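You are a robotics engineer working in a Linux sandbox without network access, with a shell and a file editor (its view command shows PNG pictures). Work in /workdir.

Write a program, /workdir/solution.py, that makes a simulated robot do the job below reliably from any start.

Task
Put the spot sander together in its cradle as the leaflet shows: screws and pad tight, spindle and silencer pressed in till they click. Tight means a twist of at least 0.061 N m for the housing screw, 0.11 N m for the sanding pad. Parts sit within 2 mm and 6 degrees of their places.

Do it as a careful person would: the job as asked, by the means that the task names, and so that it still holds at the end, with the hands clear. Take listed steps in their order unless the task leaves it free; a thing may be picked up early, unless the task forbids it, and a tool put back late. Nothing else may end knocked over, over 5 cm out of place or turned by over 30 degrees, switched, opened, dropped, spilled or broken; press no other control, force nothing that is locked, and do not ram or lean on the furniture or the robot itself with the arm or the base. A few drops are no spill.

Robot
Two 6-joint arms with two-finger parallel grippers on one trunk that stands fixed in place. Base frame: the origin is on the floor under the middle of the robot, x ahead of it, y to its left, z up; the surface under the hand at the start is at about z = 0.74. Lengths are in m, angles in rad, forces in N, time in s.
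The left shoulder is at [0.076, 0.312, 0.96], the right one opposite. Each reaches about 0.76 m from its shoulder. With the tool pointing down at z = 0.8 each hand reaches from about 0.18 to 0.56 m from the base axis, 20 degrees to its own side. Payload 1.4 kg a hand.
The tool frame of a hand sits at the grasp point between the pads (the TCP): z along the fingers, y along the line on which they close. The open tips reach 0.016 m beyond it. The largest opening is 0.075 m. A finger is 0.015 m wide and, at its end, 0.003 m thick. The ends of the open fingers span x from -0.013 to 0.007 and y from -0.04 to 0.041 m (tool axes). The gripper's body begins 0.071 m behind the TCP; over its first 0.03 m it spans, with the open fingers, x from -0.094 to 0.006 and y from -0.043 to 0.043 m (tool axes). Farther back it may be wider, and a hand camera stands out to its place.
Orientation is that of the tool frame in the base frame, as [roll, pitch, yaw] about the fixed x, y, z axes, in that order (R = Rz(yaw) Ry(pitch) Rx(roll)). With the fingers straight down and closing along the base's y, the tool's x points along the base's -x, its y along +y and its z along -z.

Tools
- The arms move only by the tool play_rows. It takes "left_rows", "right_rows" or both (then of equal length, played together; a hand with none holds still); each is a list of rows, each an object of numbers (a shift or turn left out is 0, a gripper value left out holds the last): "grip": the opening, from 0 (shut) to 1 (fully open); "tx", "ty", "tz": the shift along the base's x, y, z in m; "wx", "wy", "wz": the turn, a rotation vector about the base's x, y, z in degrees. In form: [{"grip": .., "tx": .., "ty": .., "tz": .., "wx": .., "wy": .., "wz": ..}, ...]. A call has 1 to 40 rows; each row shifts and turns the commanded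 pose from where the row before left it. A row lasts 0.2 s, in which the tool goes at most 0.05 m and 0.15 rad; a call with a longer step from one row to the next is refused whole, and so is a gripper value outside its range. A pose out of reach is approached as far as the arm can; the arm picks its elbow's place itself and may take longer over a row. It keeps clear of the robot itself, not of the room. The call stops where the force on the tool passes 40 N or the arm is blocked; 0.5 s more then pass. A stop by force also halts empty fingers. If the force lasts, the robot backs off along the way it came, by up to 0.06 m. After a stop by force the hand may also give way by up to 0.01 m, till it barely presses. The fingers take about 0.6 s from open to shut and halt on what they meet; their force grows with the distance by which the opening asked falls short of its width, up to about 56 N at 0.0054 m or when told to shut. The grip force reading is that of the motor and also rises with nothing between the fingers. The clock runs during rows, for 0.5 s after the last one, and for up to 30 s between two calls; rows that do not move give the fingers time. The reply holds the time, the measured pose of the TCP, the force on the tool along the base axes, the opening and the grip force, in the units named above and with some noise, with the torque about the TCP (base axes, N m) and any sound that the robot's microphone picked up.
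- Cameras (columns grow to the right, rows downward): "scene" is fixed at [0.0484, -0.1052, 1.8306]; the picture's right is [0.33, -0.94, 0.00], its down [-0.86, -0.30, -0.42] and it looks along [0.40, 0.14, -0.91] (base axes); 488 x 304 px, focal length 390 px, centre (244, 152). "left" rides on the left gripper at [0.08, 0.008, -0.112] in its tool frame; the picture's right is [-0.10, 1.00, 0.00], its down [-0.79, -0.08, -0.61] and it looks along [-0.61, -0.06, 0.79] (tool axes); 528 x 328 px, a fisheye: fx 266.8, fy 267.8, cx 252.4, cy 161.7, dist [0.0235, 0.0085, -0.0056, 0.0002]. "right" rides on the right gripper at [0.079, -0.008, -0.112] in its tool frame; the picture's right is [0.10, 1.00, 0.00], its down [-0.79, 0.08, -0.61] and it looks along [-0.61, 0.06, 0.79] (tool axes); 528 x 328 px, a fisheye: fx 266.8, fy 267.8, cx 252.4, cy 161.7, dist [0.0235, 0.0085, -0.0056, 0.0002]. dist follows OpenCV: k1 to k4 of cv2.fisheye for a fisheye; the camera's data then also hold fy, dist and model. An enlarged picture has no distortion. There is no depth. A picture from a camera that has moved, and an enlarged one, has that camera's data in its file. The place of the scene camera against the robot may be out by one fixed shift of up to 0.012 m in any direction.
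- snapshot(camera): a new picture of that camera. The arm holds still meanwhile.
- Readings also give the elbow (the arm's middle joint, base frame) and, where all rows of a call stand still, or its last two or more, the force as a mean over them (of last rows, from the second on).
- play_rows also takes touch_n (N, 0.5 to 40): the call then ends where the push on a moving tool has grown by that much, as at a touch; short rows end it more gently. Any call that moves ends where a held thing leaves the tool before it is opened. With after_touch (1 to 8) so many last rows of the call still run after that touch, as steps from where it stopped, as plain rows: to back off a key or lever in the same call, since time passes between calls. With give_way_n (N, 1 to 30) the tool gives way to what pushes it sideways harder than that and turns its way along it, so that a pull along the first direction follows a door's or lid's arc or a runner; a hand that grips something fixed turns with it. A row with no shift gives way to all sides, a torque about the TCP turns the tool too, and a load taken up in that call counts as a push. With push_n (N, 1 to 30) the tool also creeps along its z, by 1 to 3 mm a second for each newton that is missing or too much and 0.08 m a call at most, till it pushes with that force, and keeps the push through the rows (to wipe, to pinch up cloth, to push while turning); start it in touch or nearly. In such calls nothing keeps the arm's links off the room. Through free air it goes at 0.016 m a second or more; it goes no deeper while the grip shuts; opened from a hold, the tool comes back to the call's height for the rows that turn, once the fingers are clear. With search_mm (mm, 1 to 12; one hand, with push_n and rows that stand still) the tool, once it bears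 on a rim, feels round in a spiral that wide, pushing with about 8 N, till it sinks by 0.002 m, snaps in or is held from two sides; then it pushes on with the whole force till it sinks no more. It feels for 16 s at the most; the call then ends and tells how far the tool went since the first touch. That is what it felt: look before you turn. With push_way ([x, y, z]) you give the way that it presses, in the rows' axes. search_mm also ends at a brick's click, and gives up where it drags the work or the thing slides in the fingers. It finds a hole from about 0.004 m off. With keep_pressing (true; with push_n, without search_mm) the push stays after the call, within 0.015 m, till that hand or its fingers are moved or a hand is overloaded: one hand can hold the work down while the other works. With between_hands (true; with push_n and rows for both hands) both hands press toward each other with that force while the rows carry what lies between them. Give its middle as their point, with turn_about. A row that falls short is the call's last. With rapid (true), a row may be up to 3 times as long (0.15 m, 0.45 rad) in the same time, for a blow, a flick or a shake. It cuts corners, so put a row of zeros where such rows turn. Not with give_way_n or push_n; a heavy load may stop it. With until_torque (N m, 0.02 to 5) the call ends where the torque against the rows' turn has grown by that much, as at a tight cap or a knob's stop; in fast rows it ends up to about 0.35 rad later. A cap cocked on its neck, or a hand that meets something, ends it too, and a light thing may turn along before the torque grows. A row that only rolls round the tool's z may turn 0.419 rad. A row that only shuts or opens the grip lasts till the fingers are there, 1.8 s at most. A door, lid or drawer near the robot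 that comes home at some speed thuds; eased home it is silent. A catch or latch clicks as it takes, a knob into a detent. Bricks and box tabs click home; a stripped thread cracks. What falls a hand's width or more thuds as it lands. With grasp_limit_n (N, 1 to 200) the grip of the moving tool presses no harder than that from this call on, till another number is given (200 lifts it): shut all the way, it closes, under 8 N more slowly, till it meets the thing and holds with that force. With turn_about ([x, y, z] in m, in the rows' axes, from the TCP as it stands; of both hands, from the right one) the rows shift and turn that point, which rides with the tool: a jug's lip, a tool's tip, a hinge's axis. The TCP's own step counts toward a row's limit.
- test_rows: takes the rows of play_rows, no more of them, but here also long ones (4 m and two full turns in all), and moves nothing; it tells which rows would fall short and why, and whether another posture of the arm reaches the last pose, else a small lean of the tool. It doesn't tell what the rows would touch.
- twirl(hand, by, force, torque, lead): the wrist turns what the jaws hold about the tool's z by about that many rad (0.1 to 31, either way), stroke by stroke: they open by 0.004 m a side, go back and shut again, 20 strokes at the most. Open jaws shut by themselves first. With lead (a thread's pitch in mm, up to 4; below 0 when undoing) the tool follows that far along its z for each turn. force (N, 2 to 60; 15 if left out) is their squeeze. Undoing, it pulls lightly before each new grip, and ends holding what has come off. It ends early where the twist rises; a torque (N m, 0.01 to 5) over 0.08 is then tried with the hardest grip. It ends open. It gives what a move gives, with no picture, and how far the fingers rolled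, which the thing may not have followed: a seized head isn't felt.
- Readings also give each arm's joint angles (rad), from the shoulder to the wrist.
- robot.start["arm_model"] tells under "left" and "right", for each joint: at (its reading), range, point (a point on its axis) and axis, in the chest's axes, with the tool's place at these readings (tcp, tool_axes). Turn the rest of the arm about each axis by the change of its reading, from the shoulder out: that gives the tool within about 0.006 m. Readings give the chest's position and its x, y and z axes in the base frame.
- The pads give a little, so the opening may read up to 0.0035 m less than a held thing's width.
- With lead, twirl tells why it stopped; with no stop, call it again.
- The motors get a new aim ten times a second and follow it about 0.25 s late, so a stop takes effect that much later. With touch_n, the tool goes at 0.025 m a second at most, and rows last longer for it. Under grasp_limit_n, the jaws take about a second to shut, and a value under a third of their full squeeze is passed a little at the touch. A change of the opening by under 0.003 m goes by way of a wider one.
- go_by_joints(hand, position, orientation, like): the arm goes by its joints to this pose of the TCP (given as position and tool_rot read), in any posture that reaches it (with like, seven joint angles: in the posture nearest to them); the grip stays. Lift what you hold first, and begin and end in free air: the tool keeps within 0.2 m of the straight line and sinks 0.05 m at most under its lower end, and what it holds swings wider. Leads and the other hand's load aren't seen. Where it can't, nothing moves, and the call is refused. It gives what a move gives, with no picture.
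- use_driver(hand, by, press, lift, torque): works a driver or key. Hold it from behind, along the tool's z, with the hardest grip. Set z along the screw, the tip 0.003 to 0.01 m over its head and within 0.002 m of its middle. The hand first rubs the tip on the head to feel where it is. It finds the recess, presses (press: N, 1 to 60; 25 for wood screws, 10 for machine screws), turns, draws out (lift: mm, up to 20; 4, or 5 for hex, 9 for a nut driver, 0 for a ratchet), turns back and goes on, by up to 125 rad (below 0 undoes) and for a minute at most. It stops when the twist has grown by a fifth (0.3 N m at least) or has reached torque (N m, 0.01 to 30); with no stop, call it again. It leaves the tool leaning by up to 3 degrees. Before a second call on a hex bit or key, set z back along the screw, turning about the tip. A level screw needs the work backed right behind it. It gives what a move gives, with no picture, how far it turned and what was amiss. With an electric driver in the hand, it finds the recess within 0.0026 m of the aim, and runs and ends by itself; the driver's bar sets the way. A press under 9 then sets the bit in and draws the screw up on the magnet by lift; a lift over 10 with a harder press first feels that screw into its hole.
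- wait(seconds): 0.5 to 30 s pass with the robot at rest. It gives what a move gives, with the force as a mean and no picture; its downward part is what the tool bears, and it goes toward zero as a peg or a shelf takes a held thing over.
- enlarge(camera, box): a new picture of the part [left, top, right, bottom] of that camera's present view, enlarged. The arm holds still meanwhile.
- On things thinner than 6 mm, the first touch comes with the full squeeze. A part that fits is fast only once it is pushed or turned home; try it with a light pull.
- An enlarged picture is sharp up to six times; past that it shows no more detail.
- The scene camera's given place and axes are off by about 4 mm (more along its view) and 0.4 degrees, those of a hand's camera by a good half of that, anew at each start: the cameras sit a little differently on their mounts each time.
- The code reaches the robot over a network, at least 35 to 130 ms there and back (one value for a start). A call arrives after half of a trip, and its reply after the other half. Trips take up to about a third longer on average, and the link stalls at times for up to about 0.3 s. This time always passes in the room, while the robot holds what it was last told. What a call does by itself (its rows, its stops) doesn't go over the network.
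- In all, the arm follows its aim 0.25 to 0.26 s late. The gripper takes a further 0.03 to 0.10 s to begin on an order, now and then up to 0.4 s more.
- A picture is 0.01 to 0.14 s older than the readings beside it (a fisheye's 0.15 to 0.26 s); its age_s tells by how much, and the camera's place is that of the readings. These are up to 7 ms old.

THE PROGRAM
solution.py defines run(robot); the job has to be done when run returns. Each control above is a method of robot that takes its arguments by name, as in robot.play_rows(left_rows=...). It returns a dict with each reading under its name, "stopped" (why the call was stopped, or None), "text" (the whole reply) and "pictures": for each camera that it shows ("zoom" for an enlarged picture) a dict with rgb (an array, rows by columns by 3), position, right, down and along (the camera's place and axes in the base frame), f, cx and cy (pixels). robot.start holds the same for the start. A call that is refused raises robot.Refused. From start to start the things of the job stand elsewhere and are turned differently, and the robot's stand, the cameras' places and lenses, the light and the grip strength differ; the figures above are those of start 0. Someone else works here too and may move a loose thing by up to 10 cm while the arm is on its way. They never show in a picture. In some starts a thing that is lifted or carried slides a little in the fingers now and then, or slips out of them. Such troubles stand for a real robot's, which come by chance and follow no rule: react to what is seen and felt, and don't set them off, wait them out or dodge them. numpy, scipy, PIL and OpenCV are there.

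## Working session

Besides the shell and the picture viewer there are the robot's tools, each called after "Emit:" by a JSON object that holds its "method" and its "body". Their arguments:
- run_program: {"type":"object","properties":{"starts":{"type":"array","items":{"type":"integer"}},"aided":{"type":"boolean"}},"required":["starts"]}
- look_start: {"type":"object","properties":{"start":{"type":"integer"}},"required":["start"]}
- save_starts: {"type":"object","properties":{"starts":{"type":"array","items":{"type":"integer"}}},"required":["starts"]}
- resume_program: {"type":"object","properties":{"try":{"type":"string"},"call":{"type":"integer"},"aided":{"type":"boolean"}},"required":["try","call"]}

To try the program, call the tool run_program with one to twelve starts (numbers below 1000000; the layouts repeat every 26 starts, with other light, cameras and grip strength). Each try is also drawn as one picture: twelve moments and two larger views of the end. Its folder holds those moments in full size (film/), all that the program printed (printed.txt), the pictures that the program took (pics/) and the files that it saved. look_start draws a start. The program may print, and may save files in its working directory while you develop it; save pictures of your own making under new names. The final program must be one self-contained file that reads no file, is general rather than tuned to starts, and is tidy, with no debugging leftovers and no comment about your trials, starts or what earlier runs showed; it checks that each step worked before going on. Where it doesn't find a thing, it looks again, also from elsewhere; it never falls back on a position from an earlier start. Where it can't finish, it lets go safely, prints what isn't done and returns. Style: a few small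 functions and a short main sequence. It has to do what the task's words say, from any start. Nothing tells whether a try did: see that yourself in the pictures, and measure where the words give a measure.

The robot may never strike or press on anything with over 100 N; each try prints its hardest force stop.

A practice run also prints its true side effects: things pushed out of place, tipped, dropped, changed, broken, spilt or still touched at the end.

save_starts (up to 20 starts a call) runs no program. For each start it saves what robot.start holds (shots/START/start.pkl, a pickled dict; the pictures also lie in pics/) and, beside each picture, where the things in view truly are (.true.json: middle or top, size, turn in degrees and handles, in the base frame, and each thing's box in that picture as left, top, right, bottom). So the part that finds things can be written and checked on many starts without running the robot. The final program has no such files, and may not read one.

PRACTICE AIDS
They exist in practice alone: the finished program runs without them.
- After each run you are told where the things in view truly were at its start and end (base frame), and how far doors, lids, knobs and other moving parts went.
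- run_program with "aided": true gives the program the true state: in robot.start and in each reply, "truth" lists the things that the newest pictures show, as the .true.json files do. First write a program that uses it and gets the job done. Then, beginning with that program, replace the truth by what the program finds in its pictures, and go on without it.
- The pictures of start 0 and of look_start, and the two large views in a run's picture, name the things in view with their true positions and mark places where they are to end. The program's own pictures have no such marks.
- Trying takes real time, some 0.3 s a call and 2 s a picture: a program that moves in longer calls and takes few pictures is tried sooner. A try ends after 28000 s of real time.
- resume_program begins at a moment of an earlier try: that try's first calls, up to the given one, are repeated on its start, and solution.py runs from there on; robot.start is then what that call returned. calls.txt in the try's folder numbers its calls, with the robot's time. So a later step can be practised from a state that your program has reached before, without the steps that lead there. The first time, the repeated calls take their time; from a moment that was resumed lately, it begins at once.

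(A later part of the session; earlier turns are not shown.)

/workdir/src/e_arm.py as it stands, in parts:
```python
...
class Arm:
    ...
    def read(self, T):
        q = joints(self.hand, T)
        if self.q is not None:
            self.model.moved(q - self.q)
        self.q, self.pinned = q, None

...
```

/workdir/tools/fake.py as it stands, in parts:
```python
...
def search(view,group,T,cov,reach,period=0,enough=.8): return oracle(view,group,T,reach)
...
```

```bash
cd /workdir; python3 - <<'E'
import re,glob,numpy as np
rows=[]
for f in sorted(glob.glob('runs/025_start*/log.txt')):
    L=open(f).read().splitlines();on=False
    for l in L:
        if 'screw down' in l: on='screw down screw' in l;info=l.split()[5:7];pend=None;d=None;onto=None
        elif on:
            if ' h YAW' in l:
                y=float(l.split()[3]);z=float(l.split()[5]);dn=(-65-y+40)%360-40
                if pend: rows.append((*pend,dn));pend=None
                d=dn
            elif ' onto ' in l:
                g=[float(x) for x in re.search(r'\[(.*?)\]',l).group(1).split()];w=float(l.split(' w ')[1].split()[0]);h=float(l.split()[-1]);onto=(l.split()[2],g[:3],w,h)
            elif 'variant' in l: v=l.split()[-1]
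            elif ' hard ' in l and 'False' in l:
                t=l.split();w=float(l.split(' w ')[1].split()[0])
                pend=(f.split('/')[1][9:],info,v,onto,float(t[2]),'left the' in l,w,d)
for r in sorted(rows,key=lambda r:-(r[-1]-r[-2])):
    if r[-2]<85: print(r[0],r[1],'v'+r[2],r[3],'turn',r[4],'L' if r[5] else '-','w',r[6],'d',r[7],'->',r[8])
E
```

```text
10 ['left', '116'] v2 ('28', [0.2, -0.5, 3.9], 6.5, -0.1) turn 112.0 - w 7.0 d 73.0 -> 155.0
12 ['left', '120'] v1 ('56', [0.7, -0.9, 4.3], 6.2, -0.7) turn 116.0 - w 7.0 d 80.0 -> 155.0
8 ['left', '108'] v1 ('56', [0.2, -0.6, 4.1], 6.5, 0.1) turn 104.0 - w 6.5 d 66.0 -> 135.0
2 ['left', '112'] v0 ('56', [-0.1, -1.1, 3.7], 6.8, 0.0) turn 108.0 - w 6.1 d 56.0 -> 123.0
15 ['right', '80'] v3 ('28', [0.8, -0.9, 3.4], 6.3, 0.2) turn 76.0 - w 5.9 d 43.0 -> 100.0
12 ['right', '160'] v2 ('56', [1.6, 0.3, 3.7], 6.2, -0.2) turn 60.0 L w 0.0 d 78.0 -> 129.0
14 ['right', '52'] v0 ('56', [-0.6, 0.2, 4.2], 6.1, -0.5) turn 48.0 - w 6.1 d 46.0 -> 93.0
10 ['left', '52'] v0 ('56', [0.1, -0.0, 3.8], 6.7, -0.0) turn 48.0 - w 6.7 d 74.0 -> 119.0
17 ['left', '124'] v3 ('28', [0.9, -0.5, 6.1], 7.0, -0.2) turn 104.0 L w 0.0 d 56.0 -> 96.0
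16 ['left', '124'] v2 ('28', [0.9, -1.3, 2.8], 6.9, -0.9) turn 116.0 - w 6.4 d 48.0 -> 87.0
2 ['left', '52'] v2 ('56', [1.6, -0.4, 3.3], 6.8, -0.2) turn 48.0 - w 6.8 d 82.0 -> 121.0
15 ['right', '168'] v0 ('56', [0.4, 0.5, 2.9], 6.9, 0.1) turn 100.0 L w 0.0 d 52.0 -> 90.0
9 ['left', '44'] v2 ('56', [1.9, -0.9, 3.4], 6.9, 0.0) turn 40.0 - w 6.9 d 80.0 -> 118.0
4 ['right', '56'] v2 ('28', [0.1, -1.3, 3.5], 6.5, -0.4) turn 52.0 - w 6.1 d 56.0 -> 92.0
8 ['right', '52'] v3 ('56', [1.6, 0.8, 3.0], 6.9, 0.2) turn 48.0 - w 7.1 d 63.0 -> 99.0
2 ['left', '52'] v2 ('56', [1.5, -0.9, 3.8], 6.8, -0.2) turn 48.0 - w 6.5 d 49.0 -> 82.0
8 ['right', '168'] v2 ('28', [0.6, 0.2, 2.5], 6.9, -0.2) turn 112.0 L w 0.0 d 72.0 -> 104.0
12 ['right', '160'] v2 ('28', [1.6, -0.5, 3.7], 6.5, 0.1) turn 68.0 L w 0.0 d 48.0 -> 78.0
4 ['left', '100'] v0 ('28', [0.5, -0.9, 4.0], 6.8, -0.6) turn 96.0 L w 0.0 d 52.0 -> 81.0
15 ['right', '96'] v1 ('28', [-0.8, -0.1, 2.6], 6.9, -0.1) turn 88.0 - w 6.9 d 40.0 -> 65.0
4 ['right', '168'] v1 ('56', [0.4, 0.8, 3.0], 6.8, -0.9) turn 116.0 - w 6.1 d 62.0 -> 84.0
7 ['left', '64'] v3 ('56', [-1.7, 0.4, 3.7], 6.8, -0.4) turn 60.0 - w 6.5 d 56.0 -> 78.0
14 ['left', '104'] v2 ('28', [0.8, -1.2, 3.8], 6.5, 0.9) turn 92.0 L w 0.0 d 71.0 -> 91.0
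7 ['left', '120'] v2 ('56', [-0.6, -0.0, 3.9], 6.8, -0.1) turn 76.0 L w 0.0 d 73.0 -> 93.0
14 ['right', '52'] v0 ('28', [0.1, 0.5, 4.3], 7.1, -0.5) turn 48.0 - w 6.3 d 30.0 -> 46.0
2 ['right', '164'] v1 ('56', [0.9, -1.3, 3.5], 6.3, -0.3) turn 68.0 L w 0.0 d 43.0 -> 59.0
8 ['left', '108'] v1 ('56', [-0.2, -0.6, 4.4], 6.9, -0.1) turn 104.0 - w 6.1 d 50.0 -> 66.0
12 ['left', '44'] v3 ('28', [0.7, -0.1, 4.2], 6.5, -0.0) turn 40.0 - w 7.0 d 31.0 -> 46.0
16 ['left', '52'] v0 ('56', [0.1, -0.3, 3.2], 6.2, -0.2) turn 48.0 - w 6.9 d 31.0 -> 46.0
8 ['right', '52'] v3 ('56', [1.2, 0.3, 3.2], 6.9, 0.3) turn 48.0 - w 6.5 d 46.0 -> 61.0
9 ['right', '156'] v1 ('56', [0.9, -0.1, 3.8], 6.9, -0.1) turn 64.0 L w 0.0 d 64.0 -> 79.0
9 ['left', '44'] v2 ('56', [-0.2, 0.1, 3.5], 6.9, 0.1) turn 40.0 - w 6.0 d 65.0 -> 80.0
12 ['left', '44'] v3 ('56', [0.1, -0.7, 4.1], 6.7, -0.0) turn 40.0 - w 6.2 d 63.0 -> 77.0
15 ['right', '96'] v1 ('56', [-0.7, -0.1, 3.0], 6.6, 0.5) turn 88.0 - w 6.3 d 65.0 -> 79.0
4 ['left', '100'] v0 ('56', [-0.1, -0.1, 4.1], 6.1, -0.6) turn 92.0 L w 0.0 d 83.0 -> 97.0
10 ['left', '52'] v0 ('56', [0.3, -0.5, 4.1], 6.7, -1.6) turn 48.0 - w 6.7 d 51.0 -> 63.0
12 ['left', '44'] v3 ('56', [1.2, -1.1, 5.4], 6.2, -0.0) turn 40.0 - w 7.0 d 46.0 -> 58.0
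17 ['left', '64'] v1 ('56', [-0.3, -0.6, 5.6], 6.8, -0.4) turn 60.0 - w 7.0 d 47.0 -> 59.0
2 ['left', '112'] v0 ('28', [0.4, -0.0, 4.0], 6.8, 0.1) turn 108.0 - w 6.5 d 45.0 -> 56.0
7 ['left', '120'] v2 ('28', [-0.6, -0.1, 4.1], 7.1, -0.2) turn 64.0 L w 0.0 d 63.0 -> 73.0
16 ['right', '168'] v3 ('56', [1.2, 0.9, 3.2], 6.7, -0.2) turn 108.0 L w 0.0 d 46.0 -> 54.0
17 ['left', '64'] v1 ('28', [1.4, -1.0, 5.9], 6.8, -0.4) turn 60.0 - w 6.8 d 39.0 -> 47.0
10 ['left', '52'] v0 ('56', [0.8, -0.6, 3.9], 7.0, -0.0) turn 48.0 - w 6.2 d 67.0 -> 73.0
16 ['left', '52'] v0 ('28', [-0.3, 0.3, 4.9], 6.4, -0.2) turn 24.0 L w 0.0 d 25.0 -> 31.0
4 ['right', '168'] v1 ('56', [0.1, -0.4, 2.8], 6.8, -0.7) turn 52.0 L w 0.0 d 53.0 -> 59.0
10 ['left', '52'] v0 ('28', [0.5, -0.8, 3.5], 6.7, -0.0) turn 48.0 - w 7.0 d 46.0 -> 51.0
16 ['left', '52'] v0 ('56', [-0.9, 0.4, 3.2], 6.4, -0.2) turn 44.0 - w 6.9 d 48.0 -> 53.0
16 ['left', '52'] v0 ('56', [-0.2, 0.8, 3.4], 6.7, -0.2) turn 44.0 - w 6.9 d 53.0 -> 58.0
9 ['left', '44'] v2 ('28', [0.0, -0.3, 3.7], 6.9, 0.1) turn 36.0 - w 6.7 d 60.0 -> 65.0
12 ['left', '44'] v3 ('56', [1.1, -0.8, 4.0], 6.7, -0.1) turn 40.0 - w 6.7 d 58.0 -> 62.0
15 ['right', '168'] v0 ('56', [0.0, 0.9, 3.4], 6.9, 0.2) turn 104.0 L w 0.0 d 48.0 -> 52.0
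9 ['right', '156'] v1 ('28', [0.4, 0.1, 3.3], 7.1, -0.1) turn 56.0 L w 0.0 d 59.0 -> 63.0
10 ['left', '52'] v0 ('56', [0.7, -0.4, 3.6], 7.0, -1.5) turn 48.0 - w 6.5 d 63.0 -> 66.0
17 ['right', '168'] v0 ('56', [1.3, 0.2, 2.5], 6.8, -1.1) turn 100.0 L w 0.0 d 43.0 -> 46.0
17 ['left', '64'] v1 ('56', [0.4, -0.8, 6.0], 7.0, -0.4) turn 56.0 - w 7.0 d 61.0 -> 64.0
2 ['right', '164'] v1 ('56', [0.4, 0.7, 3.1], 6.8, -0.3) turn 64.0 L w 0.0 d 59.0 -> 62.0
7 ['left', '92'] v1 ('28', [-1.0, -0.2, 3.4], 7.1, -0.0) turn 88.0 - w 7.1 d 56.0 -> 59.0
7 ['left', '64'] v3 ('56', [-0.6, 0.3, 3.5], 6.5, -0.4) turn 60.0 - w 6.5 d 78.0 -> 81.0
8 ['left', '108'] v1 ('28', [0.5, -1.7, 5.0], 6.9, -0.0) turn 104.0 - w 6.7 d 47.0 -> 50.0
12 ['left', '44'] v3 ('56', [-0.5, 0.0, 4.1], 7.0, -0.1) turn 40.0 - w 6.2 d 77.0 -> 79.0
16 ['right', '168'] v3 ('28', [1.2, 0.4, 3.6], 6.4, 0.1) turn 96.0 L w 0.0 d 44.0 -> 46.0
16 ['left', '52'] v0 ('56', [-0.1, 0.1, 3.9], 6.4, -0.2) turn 48.0 - w 6.9 d 46.0 -> 48.0
17 ['right', '168'] v0 ('56', [1.1, 0.5, 2.8], 7.0, -1.2) turn 100.0 L w 0.0 d 46.0 -> 48.0
17 ['left', '64'] v1 ('56', [-0.0, -0.6, 6.0], 7.0, -0.5) turn 60.0 - w 6.8 d 59.0 -> 61.0
17 ['left', '64'] v1 ('56', [0.8, -0.1, 6.2], 7.0, -0.5) turn 60.0 - w 6.8 d 64.0 -> 66.0
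2 ['left', '52'] v2 ('28', [1.2, -1.3, 3.8], 6.8, -0.3) turn 48.0 - w 7.0 d 47.0 -> 49.0
4 ['left', '100'] v0 ('56', [-0.1, -0.7, 4.4], 6.1, -0.5) turn 96.0 - w 6.8 d 81.0 -> 83.0
4 ['right', '168'] v1 ('28', [0.6, -0.3, 3.0], 6.8, -0.6) turn 60.0 L w 0.0 d 54.0 -> 56.0
4 ['right', '168'] v1 ('56', [0.8, -0.0, 3.1], 6.8, -0.9) turn 56.0 L w 0.0 d 60.0 -> 62.0
7 ['left', '92'] v1 ('56', [-0.0, -0.1, 2.9], 6.8, -0.0) turn 88.0 - w 7.1 d 59.0 -> 61.0
7 ['left', '92'] v1 ('56', [-1.2, -1.8, 3.2], 6.8, -0.1) turn 88.0 - w 6.5 d 61.0 -> 63.0
7 ['left', '92'] v1 ('56', [-0.9, -0.4, 3.6], 6.8, 0.1) turn 88.0 - w 7.1 d 63.0 -> 65.0
7 ['left', '64'] v3 ('28', [1.0, 0.5, 3.9], 7.1, -0.4) turn 60.0 - w 7.1 d 52.0 -> 54.0
7 ['left', '64'] v3 ('56', [0.8, 0.0, 3.9], 7.1, -0.4) turn 60.0 - w 6.8 d 54.0 -> 56.0
8 ['right', '52'] v3 ('56', [-0.1, -0.1, 3.1], 6.7, 0.2) turn 48.0 - w 6.1 d 61.0 -> 63.0
10 ['left', '52'] v0 ('56', [0.8, -0.7, 3.9], 7.0, -0.0) turn 44.0 - w 6.5 d 66.0 -> 67.0
10 ['left', '52'] v0 ('56', [0.6, -0.1, 3.2], 7.0, -0.1) turn 48.0 - w 6.2 d 73.0 -> 74.0
12 ['left', '120'] v1 ('56', [1.3, -1.2, 4.4], 6.2, -0.5) turn 84.0 L w 0.0 d 79.0 -> 80.0
12 ['left', '44'] v3 ('56', [0.2, -0.2, 3.9], 6.7, -0.1) turn 40.0 - w 6.7 d 62.0 -> 63.0
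15 ['right', '168'] v0 ('28', [0.4, -0.1, 3.1], 6.9, 0.7) turn 104.0 L w 0.0 d 47.0 -> 48.0
16 ['right', '168'] v3 ('56', [1.7, 0.7, 3.3], 6.9, -0.3) turn 48.0 - w 0.0 d 54.0 -> 55.0
4 ['right', '168'] v1 ('56', [0.6, 0.1, 2.9], 6.8, -0.9) turn 48.0 L w 0.0 d 59.0 -> 60.0
8 ['right', '52'] v3 ('28', [1.1, 0.1, 2.4], 7.1, 0.7) turn 48.0 - w 6.7 d 45.0 -> 46.0
9 ['right', '156'] v1 ('56', [0.1, 0.8, 4.0], 6.9, -0.2) turn 52.0 L w 0.0 d 63.0 -> 64.0
9 ['right', '156'] v1 ('56', [1.3, 0.2, 3.9], 6.7, -0.2) turn 60.0 L w 0.0 d 79.0 -> 80.0
9 ['right', '156'] v1 ('56', [1.0, 1.4, 4.2], 6.7, -0.3) turn 68.0 L w 0.0 d 79.0 -> 80.0
12 ['left', '120'] v1 ('28', [1.2, -0.8, 4.5], 6.2, -0.4) turn 80.0 L w 0.0 d 79.0 -> 79.0
12 ['right', '160'] v2 ('56', [1.0, -0.2, 3.5], 6.5, 0.2) turn 12.0 L w 0.0 d 78.0 -> 78.0
12 ['right', '160'] v2 ('56', [0.8, 0.6, 3.4], 6.5, -0.1) turn 20.0 L w 0.0 d 78.0 -> 78.0
12 ['right', '160'] v2 ('56', [1.4, 0.2, 3.8], 6.5, 0.0) turn 28.0 L w 0.0 d 78.0 -> 78.0
12 ['right', '160'] v2 ('56', [1.2, 0.6, 3.7], 6.5, 0.1) turn 28.0 L w 0.0 d 78.0 -> 78.0
12 ['left', '44'] v3 ('56', [1.0, -0.2, 4.5], 6.7, -0.1) turn 40.0 - w 7.0 d 58.0 -> 58.0
12 ['left', '44'] v3 ('56', [1.3, -0.8, 4.3], 7.0, -0.1) turn 40.0 - w 6.2 d 79.0 -> 79.0
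15 ['right', '96'] v1 ('56', [0.6, 0.4, 3.0], 6.9, 0.2) turn 88.0 - w 6.3 d 79.0 -> 79.0
15 ['right', '96'] v1 ('56', [1.1, -0.7, 2.7], 6.9, -0.0) turn 88.0 - w 6.3 d 79.0 -> 79.0
16 ['right', '168'] v3 ('56', [1.2, 1.0, 3.5], 6.9, -0.1) turn 64.0 L w 0.0 d 55.0 -> 55.0
16 ['left', '52'] v0 ('56', [0.2, 0.2, 2.9], 6.9, -0.2) turn 48.0 - w 6.9 d 53.0 -> 53.0
16 ['left', '52'] v0 ('56', [0.3, 0.2, 3.1], 6.9, -0.2) turn 48.0 - w 6.9 d 53.0 -> 53.0
17 ['right', '168'] v0 ('56', [1.0, 0.4, 2.3], 7.0, -1.3) turn 100.0 L w 0.0 d 48.0 -> 48.0
17 ['left', '64'] v1 ('56', [0.5, -1.1, 5.8], 7.0, -0.4) turn 60.0 - w 6.8 d 66.0 -> 66.0
2 ['right', '164'] v1 ('56', [1.0, -0.7, 2.4], 6.8, -0.2) turn 56.0 L w 0.0 d 62.0 -> 62.0
2 ['right', '164'] v1 ('56', [0.3, -0.1, 3.4], 6.8, -0.1) turn 60.0 L w 0.0 d 62.0 -> 62.0
2 ['left', '52'] v2 ('56', [1.0, -0.8, 4.1], 6.8, -0.1) turn 48.0 - w 6.1 d 82.0 -> 82.0
2 ['left', '52'] v2 ('56', [0.6, -0.6, 3.8], 6.8, -0.2) turn 48.0 - w 6.1 d 82.0 -> 82.0
2 ['left', '52'] v2 ('56', [1.0, -0.6, 3.8], 6.8, -0.3) turn 48.0 - w 6.1 d 82.0 -> 82.0
7 ['left', '64'] v3 ('56', [0.4, -0.1, 3.9], 6.5, -0.4) turn 60.0 - w 6.1 d 81.0 -> 81.0
8 ['right', '52'] v3 ('56', [1.3, 0.2, 2.7], 6.9, 0.3) turn 48.0 - w 6.3 d 61.0 -> 61.0
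8 ['right', '52'] v3 ('56', [-0.3, -0.1, 2.9], 6.7, 0.2) turn 48.0 - w 6.3 d 61.0 -> 61.0
9 ['left', '44'] v2 ('56', [0.8, 0.4, 3.7], 6.9, 0.0) turn 40.0 - w 6.0 d 80.0 -> 80.0
12 ['right', '160'] v2 ('56', [1.5, 0.5, 4.2], 6.2, 0.0) turn 8.0 L w 0.0 d 79.0 -> 78.0
9 ['right', '156'] v1 ('56', [1.1, 0.0, 3.8], 6.7, -0.3) turn 56.0 L w 0.0 d 80.0 -> 79.0
17 ['right', '168'] v0 ('28', [0.4, 0.8, 3.5], 7.0, -0.9) turn 96.0 L w 0.0 d 45.0 -> 43.0
4 ['right', '168'] v1 ('56', [0.8, -0.3, 3.1], 6.8, -1.0) turn 40.0 L w 0.0 d 56.0 -> 53.0
2 ['right', '164'] v1 ('28', [0.6, -0.6, 3.1], 6.8, -0.2) turn 84.0 L w 0.0 d 49.0 -> 43.0
```

```bash
cd /workdir; ls -d runs/020*; ls runs/020_start*/ | head -30; for d in runs/020_start*; do echo == $d; grep -n -i -E "torque|tq|twist|hard|stroke" $d/log.txt | tail -42 | cut -c1-150; done | head -150
```

```text
runs/020_start0
runs/020_start10
runs/020_start12
runs/020_start13
runs/020_start14
runs/020_start15
runs/020_start19
runs/020_start3
runs/020_start4
runs/020_start5
runs/020_start6
runs/020_start9
runs/020_start0/:
calls.txt
data.pkl
film
film.png
log.txt
o0014_fingers.jpg
o0016_fingers.jpg
o0018_CRADLE.jpg
o0020_CRADLE.jpg
o0022_CRADLE.jpg
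o0025_CRADLE.jpg
o0027_CRADLE.jpg
o0029_CRADLE.jpg
o0032_BEARING.jpg
o0037_BEARING.jpg
o0039_BEARING.jpg
o0039_CRADLE.jpg
o0041_BEARING.jpg
o0041_CRADLE.jpg
o0043_BEARING.jpg
o0043_CRADLE.jpg
o0045_BEARING.jpg
o0045_CRADLE.jpg
o0047_BEARING.jpg
o0047_CRADLE.jpg
o0049_BEARING.jpg
o0049_CRADLE.jpg
o0051_BEARING.jpg
o0051_CRADLE.jpg
== runs/020_start0
== runs/020_start10
== runs/020_start12
44:92    stroke right 160 lean 36.0 from 111.37
47:98    stroke 20 {'rapid': True} [0.6 0.1 1.3 -0.1 -0.2 -0.1] w 7.3 7.3 F 37.2 turned -156 off [-0.39  0.25 -1.42] [-0.02 -0.04 -0.01] [0.04 0.02 0.
48:104    stroke 20 {'rapid': True} [1.3 0.1 1.7 0.3 -0.3 -0.1] w 7.0 7.0 F 31.7 turned -156 off [-0.49  0.21 -1.71] [-0.07  0.04  0.02] [-0.04  0.09 
51:111    stroke 20 {'rapid': True} [0.3 0.5 0.6 0.1 -0.0 0.1] w 7.0 7.0 F 36.0 turned -156 off [-0.11 -0.04 -1.33] [-0.07 -0.05  0.  ] [ 0.08 -0.01  
52:117    stroke 20 {'rapid': True} [0.5 -0.6 0.2 -0.2 -0.1 -0.1] w 7.0 7.0 F 41.3 turned -155 off [-0.65  1.13 -1.28] [-0.01 -0.07  0.  ] [0.03 0.08 
55:124    stroke 20 {'rapid': True} [0.6 -0.1 0.2 0.3 -0.1 0.1] w 6.7 6.7 F 34.2 turned -156 off [-1.04  1.13 -1.16] [0.01 0.   0.  ] [0.1  0.04 0.05]
56:130    stroke 20 {'rapid': True} [-1.9 -0.2 -0.2 -0.1 0.1 -0.2] w 7.3 7.3 F 36.6 turned -156 off [-0.46  0.14 -0.58] [-0.04 -0.04  0.01] [0.04 0.08
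59:137    stroke 20 {'rapid': True} [-1.8 0.0 1.8 0.2 0.3 0.3] w 7.0 7.0 F 18.8 turned -156 off [-0.71  0.7   0.42] [-0.05 -0.05  0.  ] [0.03 0.01 0.0
60:143    stroke 20 {'rapid': True} [-0.3 -0.1 0.6 -0.0 0.1 -0.3] w 7.0 7.0 F 37.3 turned -155 off [-1.17  1.38  0.65] [-0.08  0.03 -0.01] [0.08 0.11 
63:151    stroke 20 {'rapid': True} [-0.7 0.5 1.0 0.1 0.2 0.3] w 6.7 6.5 F 35.8 turned -155 off [-0.27  0.67  1.06] [-0.04  0.02 -0.03] [0.01 0.05 0.0
64:158    stroke 20 {'rapid': True} [1.4 -0.2 0.9 -0.2 -0.5 -0.1] w 6.2 6.2 F 22.0 turned -155 off [-1.64  1.82  1.64] [ 0.01 -0.03 -0.04] [0.01 0.   
67:167    stroke 20 {'rapid': True} [0.7 -1.1 2.1 0.1 -0.2 -0.2] w 6.5 6.2 F 28.8 turned -155 off [-0.77  0.66  1.98] [ 0.06 -0.03  0.03] [0.03 0.06 0
70:175    stroke 20 {'rapid': True} [0.2 0.7 1.5 -0.4 -0.0 -0.1] w 6.2 6.2 F 26.2 turned -155 off [-0.81  1.1   2.87] [-0.02 -0.01 -0.01] [0.05 0.07 0
73:183   ! stopped in row 39 (right hand): the torque grew by the amount asked; the commanded pose is now the measured one
74:183    stroke 45 {'until_torque': 0.08} [1.0 -0.6 1.1 0.1 0.0 0.2] w 5.9 5.9 F 50.8 turned -141 off [-2.18  2.65  2.89] [-0.15  0.07  0.03] [ 0.12 
77:192   ! stopped in row 28 (right hand): the torque grew by the amount asked; the commanded pose is now the measured one
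78:192    stroke 45 {'until_torque': 0.08} [-1.0 0.3 0.1 0.2 0.4 -0.0] w 5.9 5.9 F 47.9 turned -105 off [1.08 1.46 2.58] [ 0.08 -0.06  0.01] [ 0.09  0
81:201    stroke 56 {'until_torque': 0.12} [-0.1 -0.6 0.3 -0.3 -0.3 0.0] w 0.0 0.0 F 40.5 turned -156 off [ 8.09 -8.07  3.39] [-0.04 -0.02  0.01] [-0.
84:210    stroke 56 {'until_torque': 0.12} [-0.0 -1.1 0.2 -0.4 -0.2 -0.2] w 0.0 0.0 F 40.5 turned -156 off [ 7.24 -7.46  3.49] [-0.06 -0.01 -0.03] [ 0
87:218   ! stopped in row 18 (right hand): the torque grew by the amount asked; the commanded pose is now the measured one
88:218    stroke 56 {'until_torque': 0.12} [-1.1 -0.2 -0.3 -0.0 0.2 0.1] w 6.2 5.9 F 51.8 turned -62 off [1.23 1.12 2.86] [0.   0.07 0.06] [ 0.07 -0.0
91:227   ! stopped in row 21 (right hand): the torque grew by the amount asked; the commanded pose is now the measured one
92:227    stroke 56 {'until_torque': 0.2} [0.8 2.3 0.7 0.9 0.4 -0.1] w 6.2 6.2 F 52.4 turned -68 off [2.15 1.8  2.64] [-0.05  0.06  0.05] [ 0.05 -0.01
96:235    stroke 56 {'until_torque': 0.3} [1.6 0.1 0.9 -0.1 -0.6 0.2] w 5.9 0.0 F 39.9 turned -24 off [ 5.47 -1.59  2.63] [-0.03 -0.06 -0.02] [ 0.    
100:244    stroke 56 {'until_torque': 1} [-0.1 0.5 0.7 0.2 0.3 -0.1] w 5.9 0.0 F 40.6 turned -28 off [ 6.28 -3.22  1.83] [ 0.08 -0.02 -0.07] [-0.02 -0
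104:252    stroke 56 {'until_torque': 1} [-0.9 0.5 0.3 -0.4 -0.1 -0.0] w 6.2 0.0 F 40.7 turned -31 off [ 4.78 -2.9   2.56] [-0.08  0.03 -0.02] [-0.01 
== runs/020_start13
== runs/020_start14
52:106    stroke right 184 lean 30.0 from 120.07
55:111    stroke 20 {'until_torque': 0.08} [0.8 0.1 -0.1 0.3 0.1 -0.1] w 7.5 7.3 F 23.1 turned -180 off [ 0.02 -0.74 -2.31] [-0.03  0.03  0.01] [0.   
56:117    stroke 20 {'until_torque': 0.08} [-0.2 -0.5 -1.0 0.0 0.1 -0.3] w 7.1 7.1 F 45.7 turned -179 off [-0.31 -0.94 -2.13] [ 0.    0.05 -0.01] [ 0.
59:124    stroke 20 {'until_torque': 0.08} [-0.0 -0.0 0.0 -0.0 -0.1 0.3] w 7.5 7.5 F 17.9 turned 180 off [ 0.14 -1.52 -1.75] [-0.04  0.03 -0.04] [ 0.0
60:130    stroke 20 {'until_torque': 0.08} [0.1 -0.6 0.6 -0.1 0.0 0.0] w 7.1 7.0 F 46.7 turned -180 off [-0.3  -0.12 -1.6 ] [-0.04 -0.04  0.02] [0.05 
63:137    stroke 20 {'until_torque': 0.08} [0.4 -0.4 -0.2 0.1 -0.3 -0.2] w 7.5 7.5 F 19.5 turned -179 off [-1.09  0.65 -0.89] [-0.05  0.03 -0.02] [0.0
64:143    stroke 20 {'until_torque': 0.08} [-0.9 0.3 -0.4 -0.1 0.3 0.0] w 7.5 7.5 F 16.0 turned -179 off [ 0.67 -1.5  -0.56] [-0.05  0.01 -0.03] [-0.0
67:150    stroke 20 {'until_torque': 0.08} [-0.4 0.6 1.1 0.1 0.2 0.1] w 7.0 7.0 F 46.6 turned -180 off [ 0.57 -1.49  0.11] [-0.04 -0.01 -0.03] [0.04 0
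68:156    stroke 20 {'until_torque': 0.08} [1.0 0.5 0.2 0.3 -0.5 -0.2] w 7.1 7.1 F 20.9 turned -180 off [ 0.49 -1.58 -0.21] [-0.07  0.05 -0.02] [ 0.01
71:164    stroke 20 {'until_torque': 0.08} [0.6 -0.3 0.6 -0.3 0.0 -0.0] w 6.8 6.6 F 46.8 turned -180 off [-0.02 -0.    0.61] [-0.07  0.04  0.  ] [ 0.1
72:171    stroke 20 {'until_torque': 0.08} [0.3 0.1 0.4 0.2 -0.1 0.0] w 6.8 6.6 F 24.4 turned -180 off [-0.39 -0.84  0.96] [-0.06  0.05  0.04] [ 0.01 
75:179    stroke 20 {'until_torque': 0.08} [0.2 0.4 1.0 -0.2 0.1 0.0] w 6.6 6.5 F 25.0 turned -179 off [ 0.31 -1.01  2.11] [-0.07  0.05  0.03] [-0.02 
78:188    stroke 15 {'until_torque': 0.08} [0.1 0.4 1.0 0.1 -0.2 0.2] w 6.5 6.5 F 27.5 turned -179 off [ 0.75 -1.14  3.09] [-0.08  0.04  0.01] [0.02 0
81:197    stroke 15 {'until_torque': 0.08} [0.8 0.3 0.9 0.2 -0.2 0.3] w 6.8 7.0 F 14.8 turned -179 off [ 2.66 -4.27  3.49] [-0.02 -0.02  0.04] [-0.02 
84:205   ! stopped in row 7 (right hand): the torque grew by the amount asked; the commanded pose is now the measured one
85:205    stroke 15 {'until_torque': 0.08} [0.1 -0.0 0.6 0.2 0.0 -0.2] w 6.1 6.1 F 45.1 turned -17 off [ 0.58 -1.61  2.89] [-0.06  0.07  0.02] [ 0.04 
88:213   ! stopped in row 7 (right hand): the torque grew by the amount asked; the commanded pose is now the measured one
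89:213    stroke 25 {'until_torque': 0.08} [0.5 0.8 0.8 -0.0 -0.1 0.0] w 7.0 6.5 F 31.9 turned -20 off [ 0.81 -0.13  3.24] [-0.07 -0.01  0.01] [ 0.01 
92:221   ! stopped in row 8 (right hand): the torque grew by the amount asked; the commanded pose is now the measured one
93:221    stroke 35 {'until_torque': 0.1} [-1.2 -1.3 0.5 -0.4 0.1 0.3] w 6.6 6.1 F 45.0 turned -24 off [ 0.36 -0.72  3.35] [-0.02  0.02  0.  ] [ 0.   
97:229    stroke 56 {'until_torque': 0.15} [1.7 0.1 0.8 0.0 -0.2 0.1] w 6.8 0.0 F 43.3 turned -96 off [ 0.56 -1.72  7.66] [-0.08  0.07 -0.01] [-0.02  
101:238    stroke 56 {'until_torque': 0.3} [-1.1 1.6 0.8 0.3 0.1 0.1] w 6.6 0.0 F 44.4 turned -165 off [ 9.2  -7.53  4.06] [-0.05  0.06  0.02] [-0.05 
104:247    stroke 56 {'until_torque': 1} [-1.1 0.0 0.6 -0.1 -0.4 -0.2] w 6.5 6.6 F 57.8 turned -179 off [ 2.75 -4.17  3.41] [ 0.03 -0.02 -0.01] [-0.03
== runs/020_start15
48:100    stroke right 196 lean 30.0 from 123.88
51:105    stroke 20 {'rapid': True} [-0.1 -0.1 0.1 -0.0 0.2 -0.2] w 7.3 7.3 F 34.5 turned 168 off [-0.42 -0.64 -1.69] [-0.01 -0.02  0.01] [-0.01  0.  
52:111    stroke 20 {'rapid': True} [0.4 0.9 1.0 0.2 0.0 -0.0] w 7.3 7.3 F 29.3 turned 168 off [-0.21 -1.23 -1.67] [-0.06  0.05 -0.02] [0.03 0.01 0.04
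55:118    stroke 20 {'rapid': True} [0.1 -0.2 0.3 -0.1 -0.2 0.0] w 6.9 6.9 F 31.4 turned 168 off [-0.41 -0.02 -1.  ] [-0.05  0.04  0.  ] [0.06 0.07 0.
56:124    stroke 20 {'rapid': True} [0.2 -0.4 -0.0 0.1 -0.1 -0.1] w 6.9 6.9 F 28.6 turned 168 off [-0.49 -0.08 -0.86] [ 0.03 -0.03  0.  ] [0.1  0.   0
59:131    stroke 20 {'rapid': True} [-0.4 -0.2 -0.4 0.1 0.1 -0.1] w 7.3 6.9 F 34.4 turned 169 off [ 0.19 -0.39 -0.25] [ 0.01  0.03 -0.01] [-0.01  0.11
60:137    stroke 20 {'rapid': True} [0.0 0.9 -0.6 -0.2 0.3 0.2] w 7.3 7.3 F 33.2 turned 168 off [ 0.29 -0.78 -0.55] [-0.03  0.02 -0.02] [ 0.   -0.02  
63:145    stroke 20 {'rapid': True} [0.9 -0.3 1.3 0.1 -0.3 -0.2] w 7.3 7.3 F 33.5 turned 169 off [-0.35  0.45  0.68] [-0.05  0.03  0.  ] [0.02 0.06 0.
64:152    stroke 20 {'rapid': True} [-0.1 0.8 0.7 0.0 -0.1 0.1] w 7.3 6.9 F 40.2 turned 168 off [ 0.04 -0.57  0.4 ] [ 0.   -0.03 -0.02] [0.   0.05 0.0
67:160    stroke 20 {'rapid': True} [-0.8 0.4 0.5 -0.0 -0.1 0.3] w 6.9 6.9 F 34.5 turned 169 off [ 0.09 -0.96  1.76] [-0.09  0.08  0.02] [-0.04  0.1  
70:168    stroke 20 {'rapid': True} [0.0 -0.6 0.7 -0.2 -0.1 -0.2] w 6.9 6.9 F 18.4 turned 169 off [-0.02 -0.33  2.11] [-0.03 -0.03  0.01] [0.07 0.   0
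73:177    stroke 45 {'until_torque': 0.08} [-0.3 -0.2 0.2 0.2 0.2 0.1] w 6.9 6.6 F 41.5 turned 169 off [ 1.04 -0.8   2.46] [-0.03  0.09 -0.04] [0.   0
76:185   ! stopped in row 28 (right hand): the torque grew by the amount asked; the commanded pose is now the measured one
77:185    stroke 45 {'until_torque': 0.08} [1.4 -0.2 0.0 -0.1 -0.2 -0.1] w 5.9 5.9 F 48.3 turned -102 off [-1.2  -0.91  3.6 ] [-0.08  0.07 -0.06] [ 0.
80:193   ! stopped in row 4 (right hand): the torque grew by the amount asked; the commanded pose is now the measured one
81:193    stroke 45 {'until_torque': 0.08} [0.3 0.6 0.1 0.1 -0.2 0.6] w 6.9 6.9 F 43.9 turned -9 off [-0.27 -1.21  2.92] [-0.1   0.12  0.03] [0.02 0.0
84:201   ! stopped in row 4 (right hand): the torque grew by the amount asked; the commanded pose is now the measured one
85:201    stroke 56 {'until_torque': 0.12} [0.6 0.2 0.4 0.1 0.1 -0.1] w 6.3 6.3 F 50.8 turned -8 off [ 0.8  -1.87  2.65] [-0.01  0.06  0.02] [ 0.   -0
88:209   ! stopped in row 6 (right hand): the torque grew by the amount asked; the commanded pose is now the measured one
89:209    stroke 56 {'until_torque': 0.2} [0.9 -0.1 0.9 0.1 -0.1 -0.3] w 6.3 6.3 F 50.4 turned -14 off [ 1.16 -1.53  3.3 ] [-0.07  0.03  0.01] [ 0.05 
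92:217   ! stopped in row 25 (right hand): the torque grew by the amount asked; the commanded pose is now the measured one
93:217    stroke 56 {'until_torque': 0.3} [-1.5 -0.4 0.8 -0.0 0.1 -0.6] w 6.6 6.3 F 51.1 turned -90 off [-0.2  -0.33  4.32] [-0.01  0.03 -0.04] [ 0.  
97:226    stroke 56 {'until_torque': 1} [-1.1 -0.4 0.1 -0.2 0.2 0.1] w 6.9 0.0 F 37.3 turned 169 off [-1.27  3.55  6.48] [-0.09  0.08 -0.01] [ 0.    0
100:235    stroke 56 {'until_torque': 1} [1.3 0.6 -0.2 0.0 -0.0 0.5] w 6.3 6.6 F 50.8 turned 169 off [ 2.53 -3.41  3.62] [0.04 0.01 0.02] [0.04 0.04 0
== runs/020_start19
== runs/020_start3
== runs/020_start4
== runs/020_start5
== runs/020_start6
== runs/020_start9
```

```bash
cd /workdir; sed -n 66,110p runs/020_start15/log.txt | cut -c1-260; echo; sed -n 76,110p runs/020_start14/log.txt | cut -c1-260
```

```text
156    TRUE housing screw [-28. -15.  61.] -141.0 0
160    stroke 20 {'rapid': True} [-0.8 0.4 0.5 -0.0 -0.1 0.3] w 6.9 6.9 F 34.5 turned 169 off [ 0.09 -0.96  1.76] [-0.09  0.08  0.02] [-0.04  0.1   0.02] [ -3.  26. -13.   9.  -7.  11.]
164    result 0.9 59 [-0.1 0.0 0.8 -0.9 -0.5 0.0]
164    TRUE housing screw [-28. -15.  60.] 27.0 0
168    stroke 20 {'rapid': True} [0.0 -0.6 0.7 -0.2 -0.1 -0.2] w 6.9 6.9 F 18.4 turned 169 off [-0.02 -0.33  2.11] [-0.03 -0.03  0.01] [0.07 0.   0.05] [ -2.  22.  -2.   0. -13.  10.]
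172    result 0.91 56 [-0.1 0.1 0.5 -0.9 -0.2 -0.0]
172    TRUE housing screw [-28. -15.  60.] -159.0 0
177    stroke 45 {'until_torque': 0.08} [-0.3 -0.2 0.2 0.2 0.2 0.1] w 6.9 6.6 F 41.5 turned 169 off [ 1.04 -0.8   2.46] [-0.03  0.09 -0.04] [0.   0.08 0.03] [-2. 23. -8.  7. -5. 17.]
181    result 0.89 41 [-0.1 0.1 -0.0 -0.9 -0.5 -0.0]
181    TRUE housing screw [-28. -15.  60.] 12.0 0
185   ! stopped in row 28 (right hand): the torque grew by the amount asked; the commanded pose is now the measured one
185    stroke 45 {'until_torque': 0.08} [1.4 -0.2 0.0 -0.1 -0.2 -0.1] w 5.9 5.9 F 48.3 turned -102 off [-1.2  -0.91  3.6 ] [-0.08  0.07 -0.06] [ 0.04 -0.03  0.01] [ 0. -0.  0. -0.  0.  0.]
189    result 0.9 41 [-0.1 0.1 -0.3 -0.9 -0.5 -0.0]
189    TRUE housing screw [-28. -15.  59.] -68.0 0
193   ! stopped in row 4 (right hand): the torque grew by the amount asked; the commanded pose is now the measured one
193    stroke 45 {'until_torque': 0.08} [0.3 0.6 0.1 0.1 -0.2 0.6] w 6.9 6.9 F 43.9 turned -9 off [-0.27 -1.21  2.92] [-0.1   0.12  0.03] [0.02 0.05 0.  ] [0. 0. 0. 0. 0. 0.]
197    result 0.9 41 [-0.1 0.1 -0.3 -0.9 -0.5 -0.0]
197    TRUE housing screw [-28. -16.  59.] -77.0 0
201   ! stopped in row 4 (right hand): the torque grew by the amount asked; the commanded pose is now the measured one
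201    stroke 56 {'until_torque': 0.12} [0.6 0.2 0.4 0.1 0.1 -0.1] w 6.3 6.3 F 50.8 turned -8 off [ 0.8  -1.87  2.65] [-0.01  0.06  0.02] [ 0.   -0.02 -0.07] [ 0. -0.  0.  0. -0.  0.]
205    result 0.89 41 [-0.1 0.1 -0.4 -0.9 -0.6 -0.0]
205    TRUE housing screw [-28. -16.  59.] -88.0 0
209   ! stopped in row 6 (right hand): the torque grew by the amount asked; the commanded pose is now the measured one
209    stroke 56 {'until_torque': 0.2} [0.9 -0.1 0.9 0.1 -0.1 -0.3] w 6.3 6.3 F 50.4 turned -14 off [ 1.16 -1.53  3.3 ] [-0.07  0.03  0.01] [ 0.05 -0.04 -0.03] [ 0. -0.  0.  0. -0.  0.]
213    result 0.89 41 [-0.1 0.1 -0.3 -1.0 -0.6 -0.0]
213    TRUE housing screw [-28. -16.  59.] -96.0 0
217   ! stopped in row 25 (right hand): the torque grew by the amount asked; the commanded pose is now the measured one
217    stroke 56 {'until_torque': 0.3} [-1.5 -0.4 0.8 -0.0 0.1 -0.6] w 6.6 6.3 F 51.1 turned -90 off [-0.2  -0.33  4.32] [-0.01  0.03 -0.04] [ 0.   -0.02  0.02] [ 0. -0.  0. -0. -0.  0.]
221    result 0.89 41 [-0.1 0.2 -0.3 -0.9 -0.5 -0.0]
221    TRUE housing screw [-28. -15.  59.] -110.0 0
226   ! stopped in row 10 (right hand): the held thing left the tool; the commanded pose is now the measured one
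226    stroke 56 {'until_torque': 1} [-1.1 -0.4 0.1 -0.2 0.2 0.1] w 6.9 0.0 F 37.3 turned 169 off [-1.27  3.55  6.48] [-0.09  0.08 -0.01] [ 0.    0.   -0.03] [ 0. -0.  0.  0.  0.  0.]
230    result 0.87 39 [-0.1 0.2 -0.5 -0.9 -0.6 -0.0]
230    TRUE housing screw [-28. -16.  59.] -143.0 0
235    stroke 56 {'until_torque': 1} [1.3 0.6 -0.2 0.0 -0.0 0.5] w 6.3 6.6 F 50.8 turned 169 off [ 2.53 -3.41  3.62] [0.04 0.01 0.02] [0.04 0.04 0.13] [ -1.  25. -11.  11.   9.  27.]
239    result 0.88 41 [-0.1 0.2 -0.3 -1.0 -0.6 -0.0]
239    TRUE housing screw [-28. -15.  59.] -145.0 0
239 ##### screw right ease 1.04 lean 18.0
241    in rack 0.9 [0.0 0.1 0.0 0.0 -0.0 0.0] [-24.4 -300.9 -0.0 -0.1 0.0 0.4]
241    located [0.2 -0.6 -0.0 0.0 0.0 0.2]
245    width 6.9 in hand err [0.4 0.0 -0.5 -0.0 0.0 -0.0]
247    held 0.83 [1.5 0.6 0.1 -0.3 1.2 0.6]
247    seat ease 0.85 heading -15.69 lean 19.23
251    miss out -0.30 across 1.37 z 4.6 [ 0.61 -0.33 -0.55] False [-1.  1. 11. -7. -5.  1.]
253    miss out 0.16 across 1.32 z -0.5 [ 0.32 -0.06 -0.18] True [ -1. -10.  16.  -7.  -4.   3.]

183    result 0.92 58 [-0.0 0.1 0.5 -0.6 -0.5 -0.0]
183    TRUE housing screw [-28. -16.  60.] 91.0 0
188    stroke 15 {'until_torque': 0.08} [0.1 0.4 1.0 0.1 -0.2 0.2] w 6.5 6.5 F 27.5 turned -179 off [ 0.75 -1.14  3.09] [-0.08  0.04  0.01] [0.02 0.05 0.06] [ -3.  16.  11. -14.  -3.  17.]
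192    result 0.87 41 [-0.0 0.1 0.1 -0.6 -0.4 -0.0]
192    TRUE housing screw [-28. -15.  59.] -84.0 0
197    stroke 15 {'until_torque': 0.08} [0.8 0.3 0.9 0.2 -0.2 0.3] w 6.8 7.0 F 14.8 turned -179 off [ 2.66 -4.27  3.49] [-0.02 -0.02  0.04] [-0.02 -0.02  0.04] [ 1. 22.  0. -6.  5. 12.]
201    result 0.9 41 [-0.0 0.1 -0.0 -0.7 -0.5 -0.0]
201    TRUE housing screw [-28. -15.  59.] -92.0 0
205   ! stopped in row 7 (right hand): the torque grew by the amount asked; the commanded pose is now the measured one
205    stroke 15 {'until_torque': 0.08} [0.1 -0.0 0.6 0.2 0.0 -0.2] w 6.1 6.1 F 45.1 turned -17 off [ 0.58 -1.61  2.89] [-0.06  0.07  0.02] [ 0.04  0.04 -0.06] [ 0. -0.  0. -0. -0.  0.]
209    result 0.9 41 [-0.0 0.1 -0.2 -0.5 -0.4 -0.0]
209    TRUE housing screw [-28. -16.  59.] -106.0 0
213   ! stopped in row 7 (right hand): the torque grew by the amount asked; the commanded pose is now the measured one
213    stroke 25 {'until_torque': 0.08} [0.5 0.8 0.8 -0.0 -0.1 0.0] w 7.0 6.5 F 31.9 turned -20 off [ 0.81 -0.13  3.24] [-0.07 -0.01  0.01] [ 0.01  0.02 -0.01] [0. 0. 0. 0. 0. 0.]
217    result 0.9 41 [-0.0 0.2 -0.2 -0.7 -0.5 -0.0]
217    TRUE housing screw [-28. -16.  59.] -105.0 0
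221   ! stopped in row 8 (right hand): the torque grew by the amount asked; the commanded pose is now the measured one
221    stroke 35 {'until_torque': 0.1} [-1.2 -1.3 0.5 -0.4 0.1 0.3] w 6.6 6.1 F 45.0 turned -24 off [ 0.36 -0.72  3.35] [-0.02  0.02  0.  ] [ 0.    0.02 -0.01] [0. 0. 0. 0. 0. 0.]
225    result 0.9 41 [-0.0 0.2 -0.2 -0.8 -0.6 -0.0]
225    TRUE housing screw [-28. -15.  59.] -112.0 0
229   ! stopped in row 27 (right hand): the held thing left the tool; the commanded pose is now the measured one
229    stroke 56 {'until_torque': 0.15} [1.7 0.1 0.8 0.0 -0.2 0.1] w 6.8 0.0 F 43.3 turned -96 off [ 0.56 -1.72  7.66] [-0.08  0.07 -0.01] [-0.02  0.03 -0.05] [ 0.  0.  0.  0. -0.  0.]
233    result 0.88 41 [-0.0 0.2 -0.3 -0.7 -0.5 -0.0]
233    TRUE housing screw [-28. -16.  59.] -151.0 0
238   ! stopped in row 4 (right hand): the held thing left the tool; the commanded pose is now the measured one
238    stroke 56 {'until_torque': 0.3} [-1.1 1.6 0.8 0.3 0.1 0.1] w 6.6 0.0 F 44.4 turned -165 off [ 9.2  -7.53  4.06] [-0.05  0.06  0.02] [-0.05  0.06 -0.04] [ 0.  0.  0. -0.  0.  0.]
242    result 0.9 41 [-0.0 0.2 -0.2 -0.8 -0.5 -0.0]
242    TRUE housing screw [-29. -16.  59.] 141.0 0
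247    stroke 56 {'until_torque': 1} [-1.1 0.0 0.6 -0.1 -0.4 -0.2] w 6.5 6.6 F 57.8 turned -179 off [ 2.75 -4.17  3.41] [ 0.03 -0.02 -0.01] [-0.03  0.05  0.02] [ -1.  36. -11.   4.   5.  17.]
251    result 0.89 41 [-0.0 0.2 -0.2 -0.7 -0.6 -0.0]
251    TRUE housing screw [-28. -15.  59.] 141.0 0
251 ##### screw right ease 0.8 lean 24.0
253    in rack 0.89 [-0.0 0.0 -0.0 0.0 -0.0 0.0] [-26.3 -298.1 -0.0 -0.1 -0.0 0.5]
253    located [-0.7 1.6 -0.0 -0.0 -0.1 0.4]
257    width 7.0 in hand err [-2.4 0.0 -1.3 -0.1 -0.2 -0.1]
```

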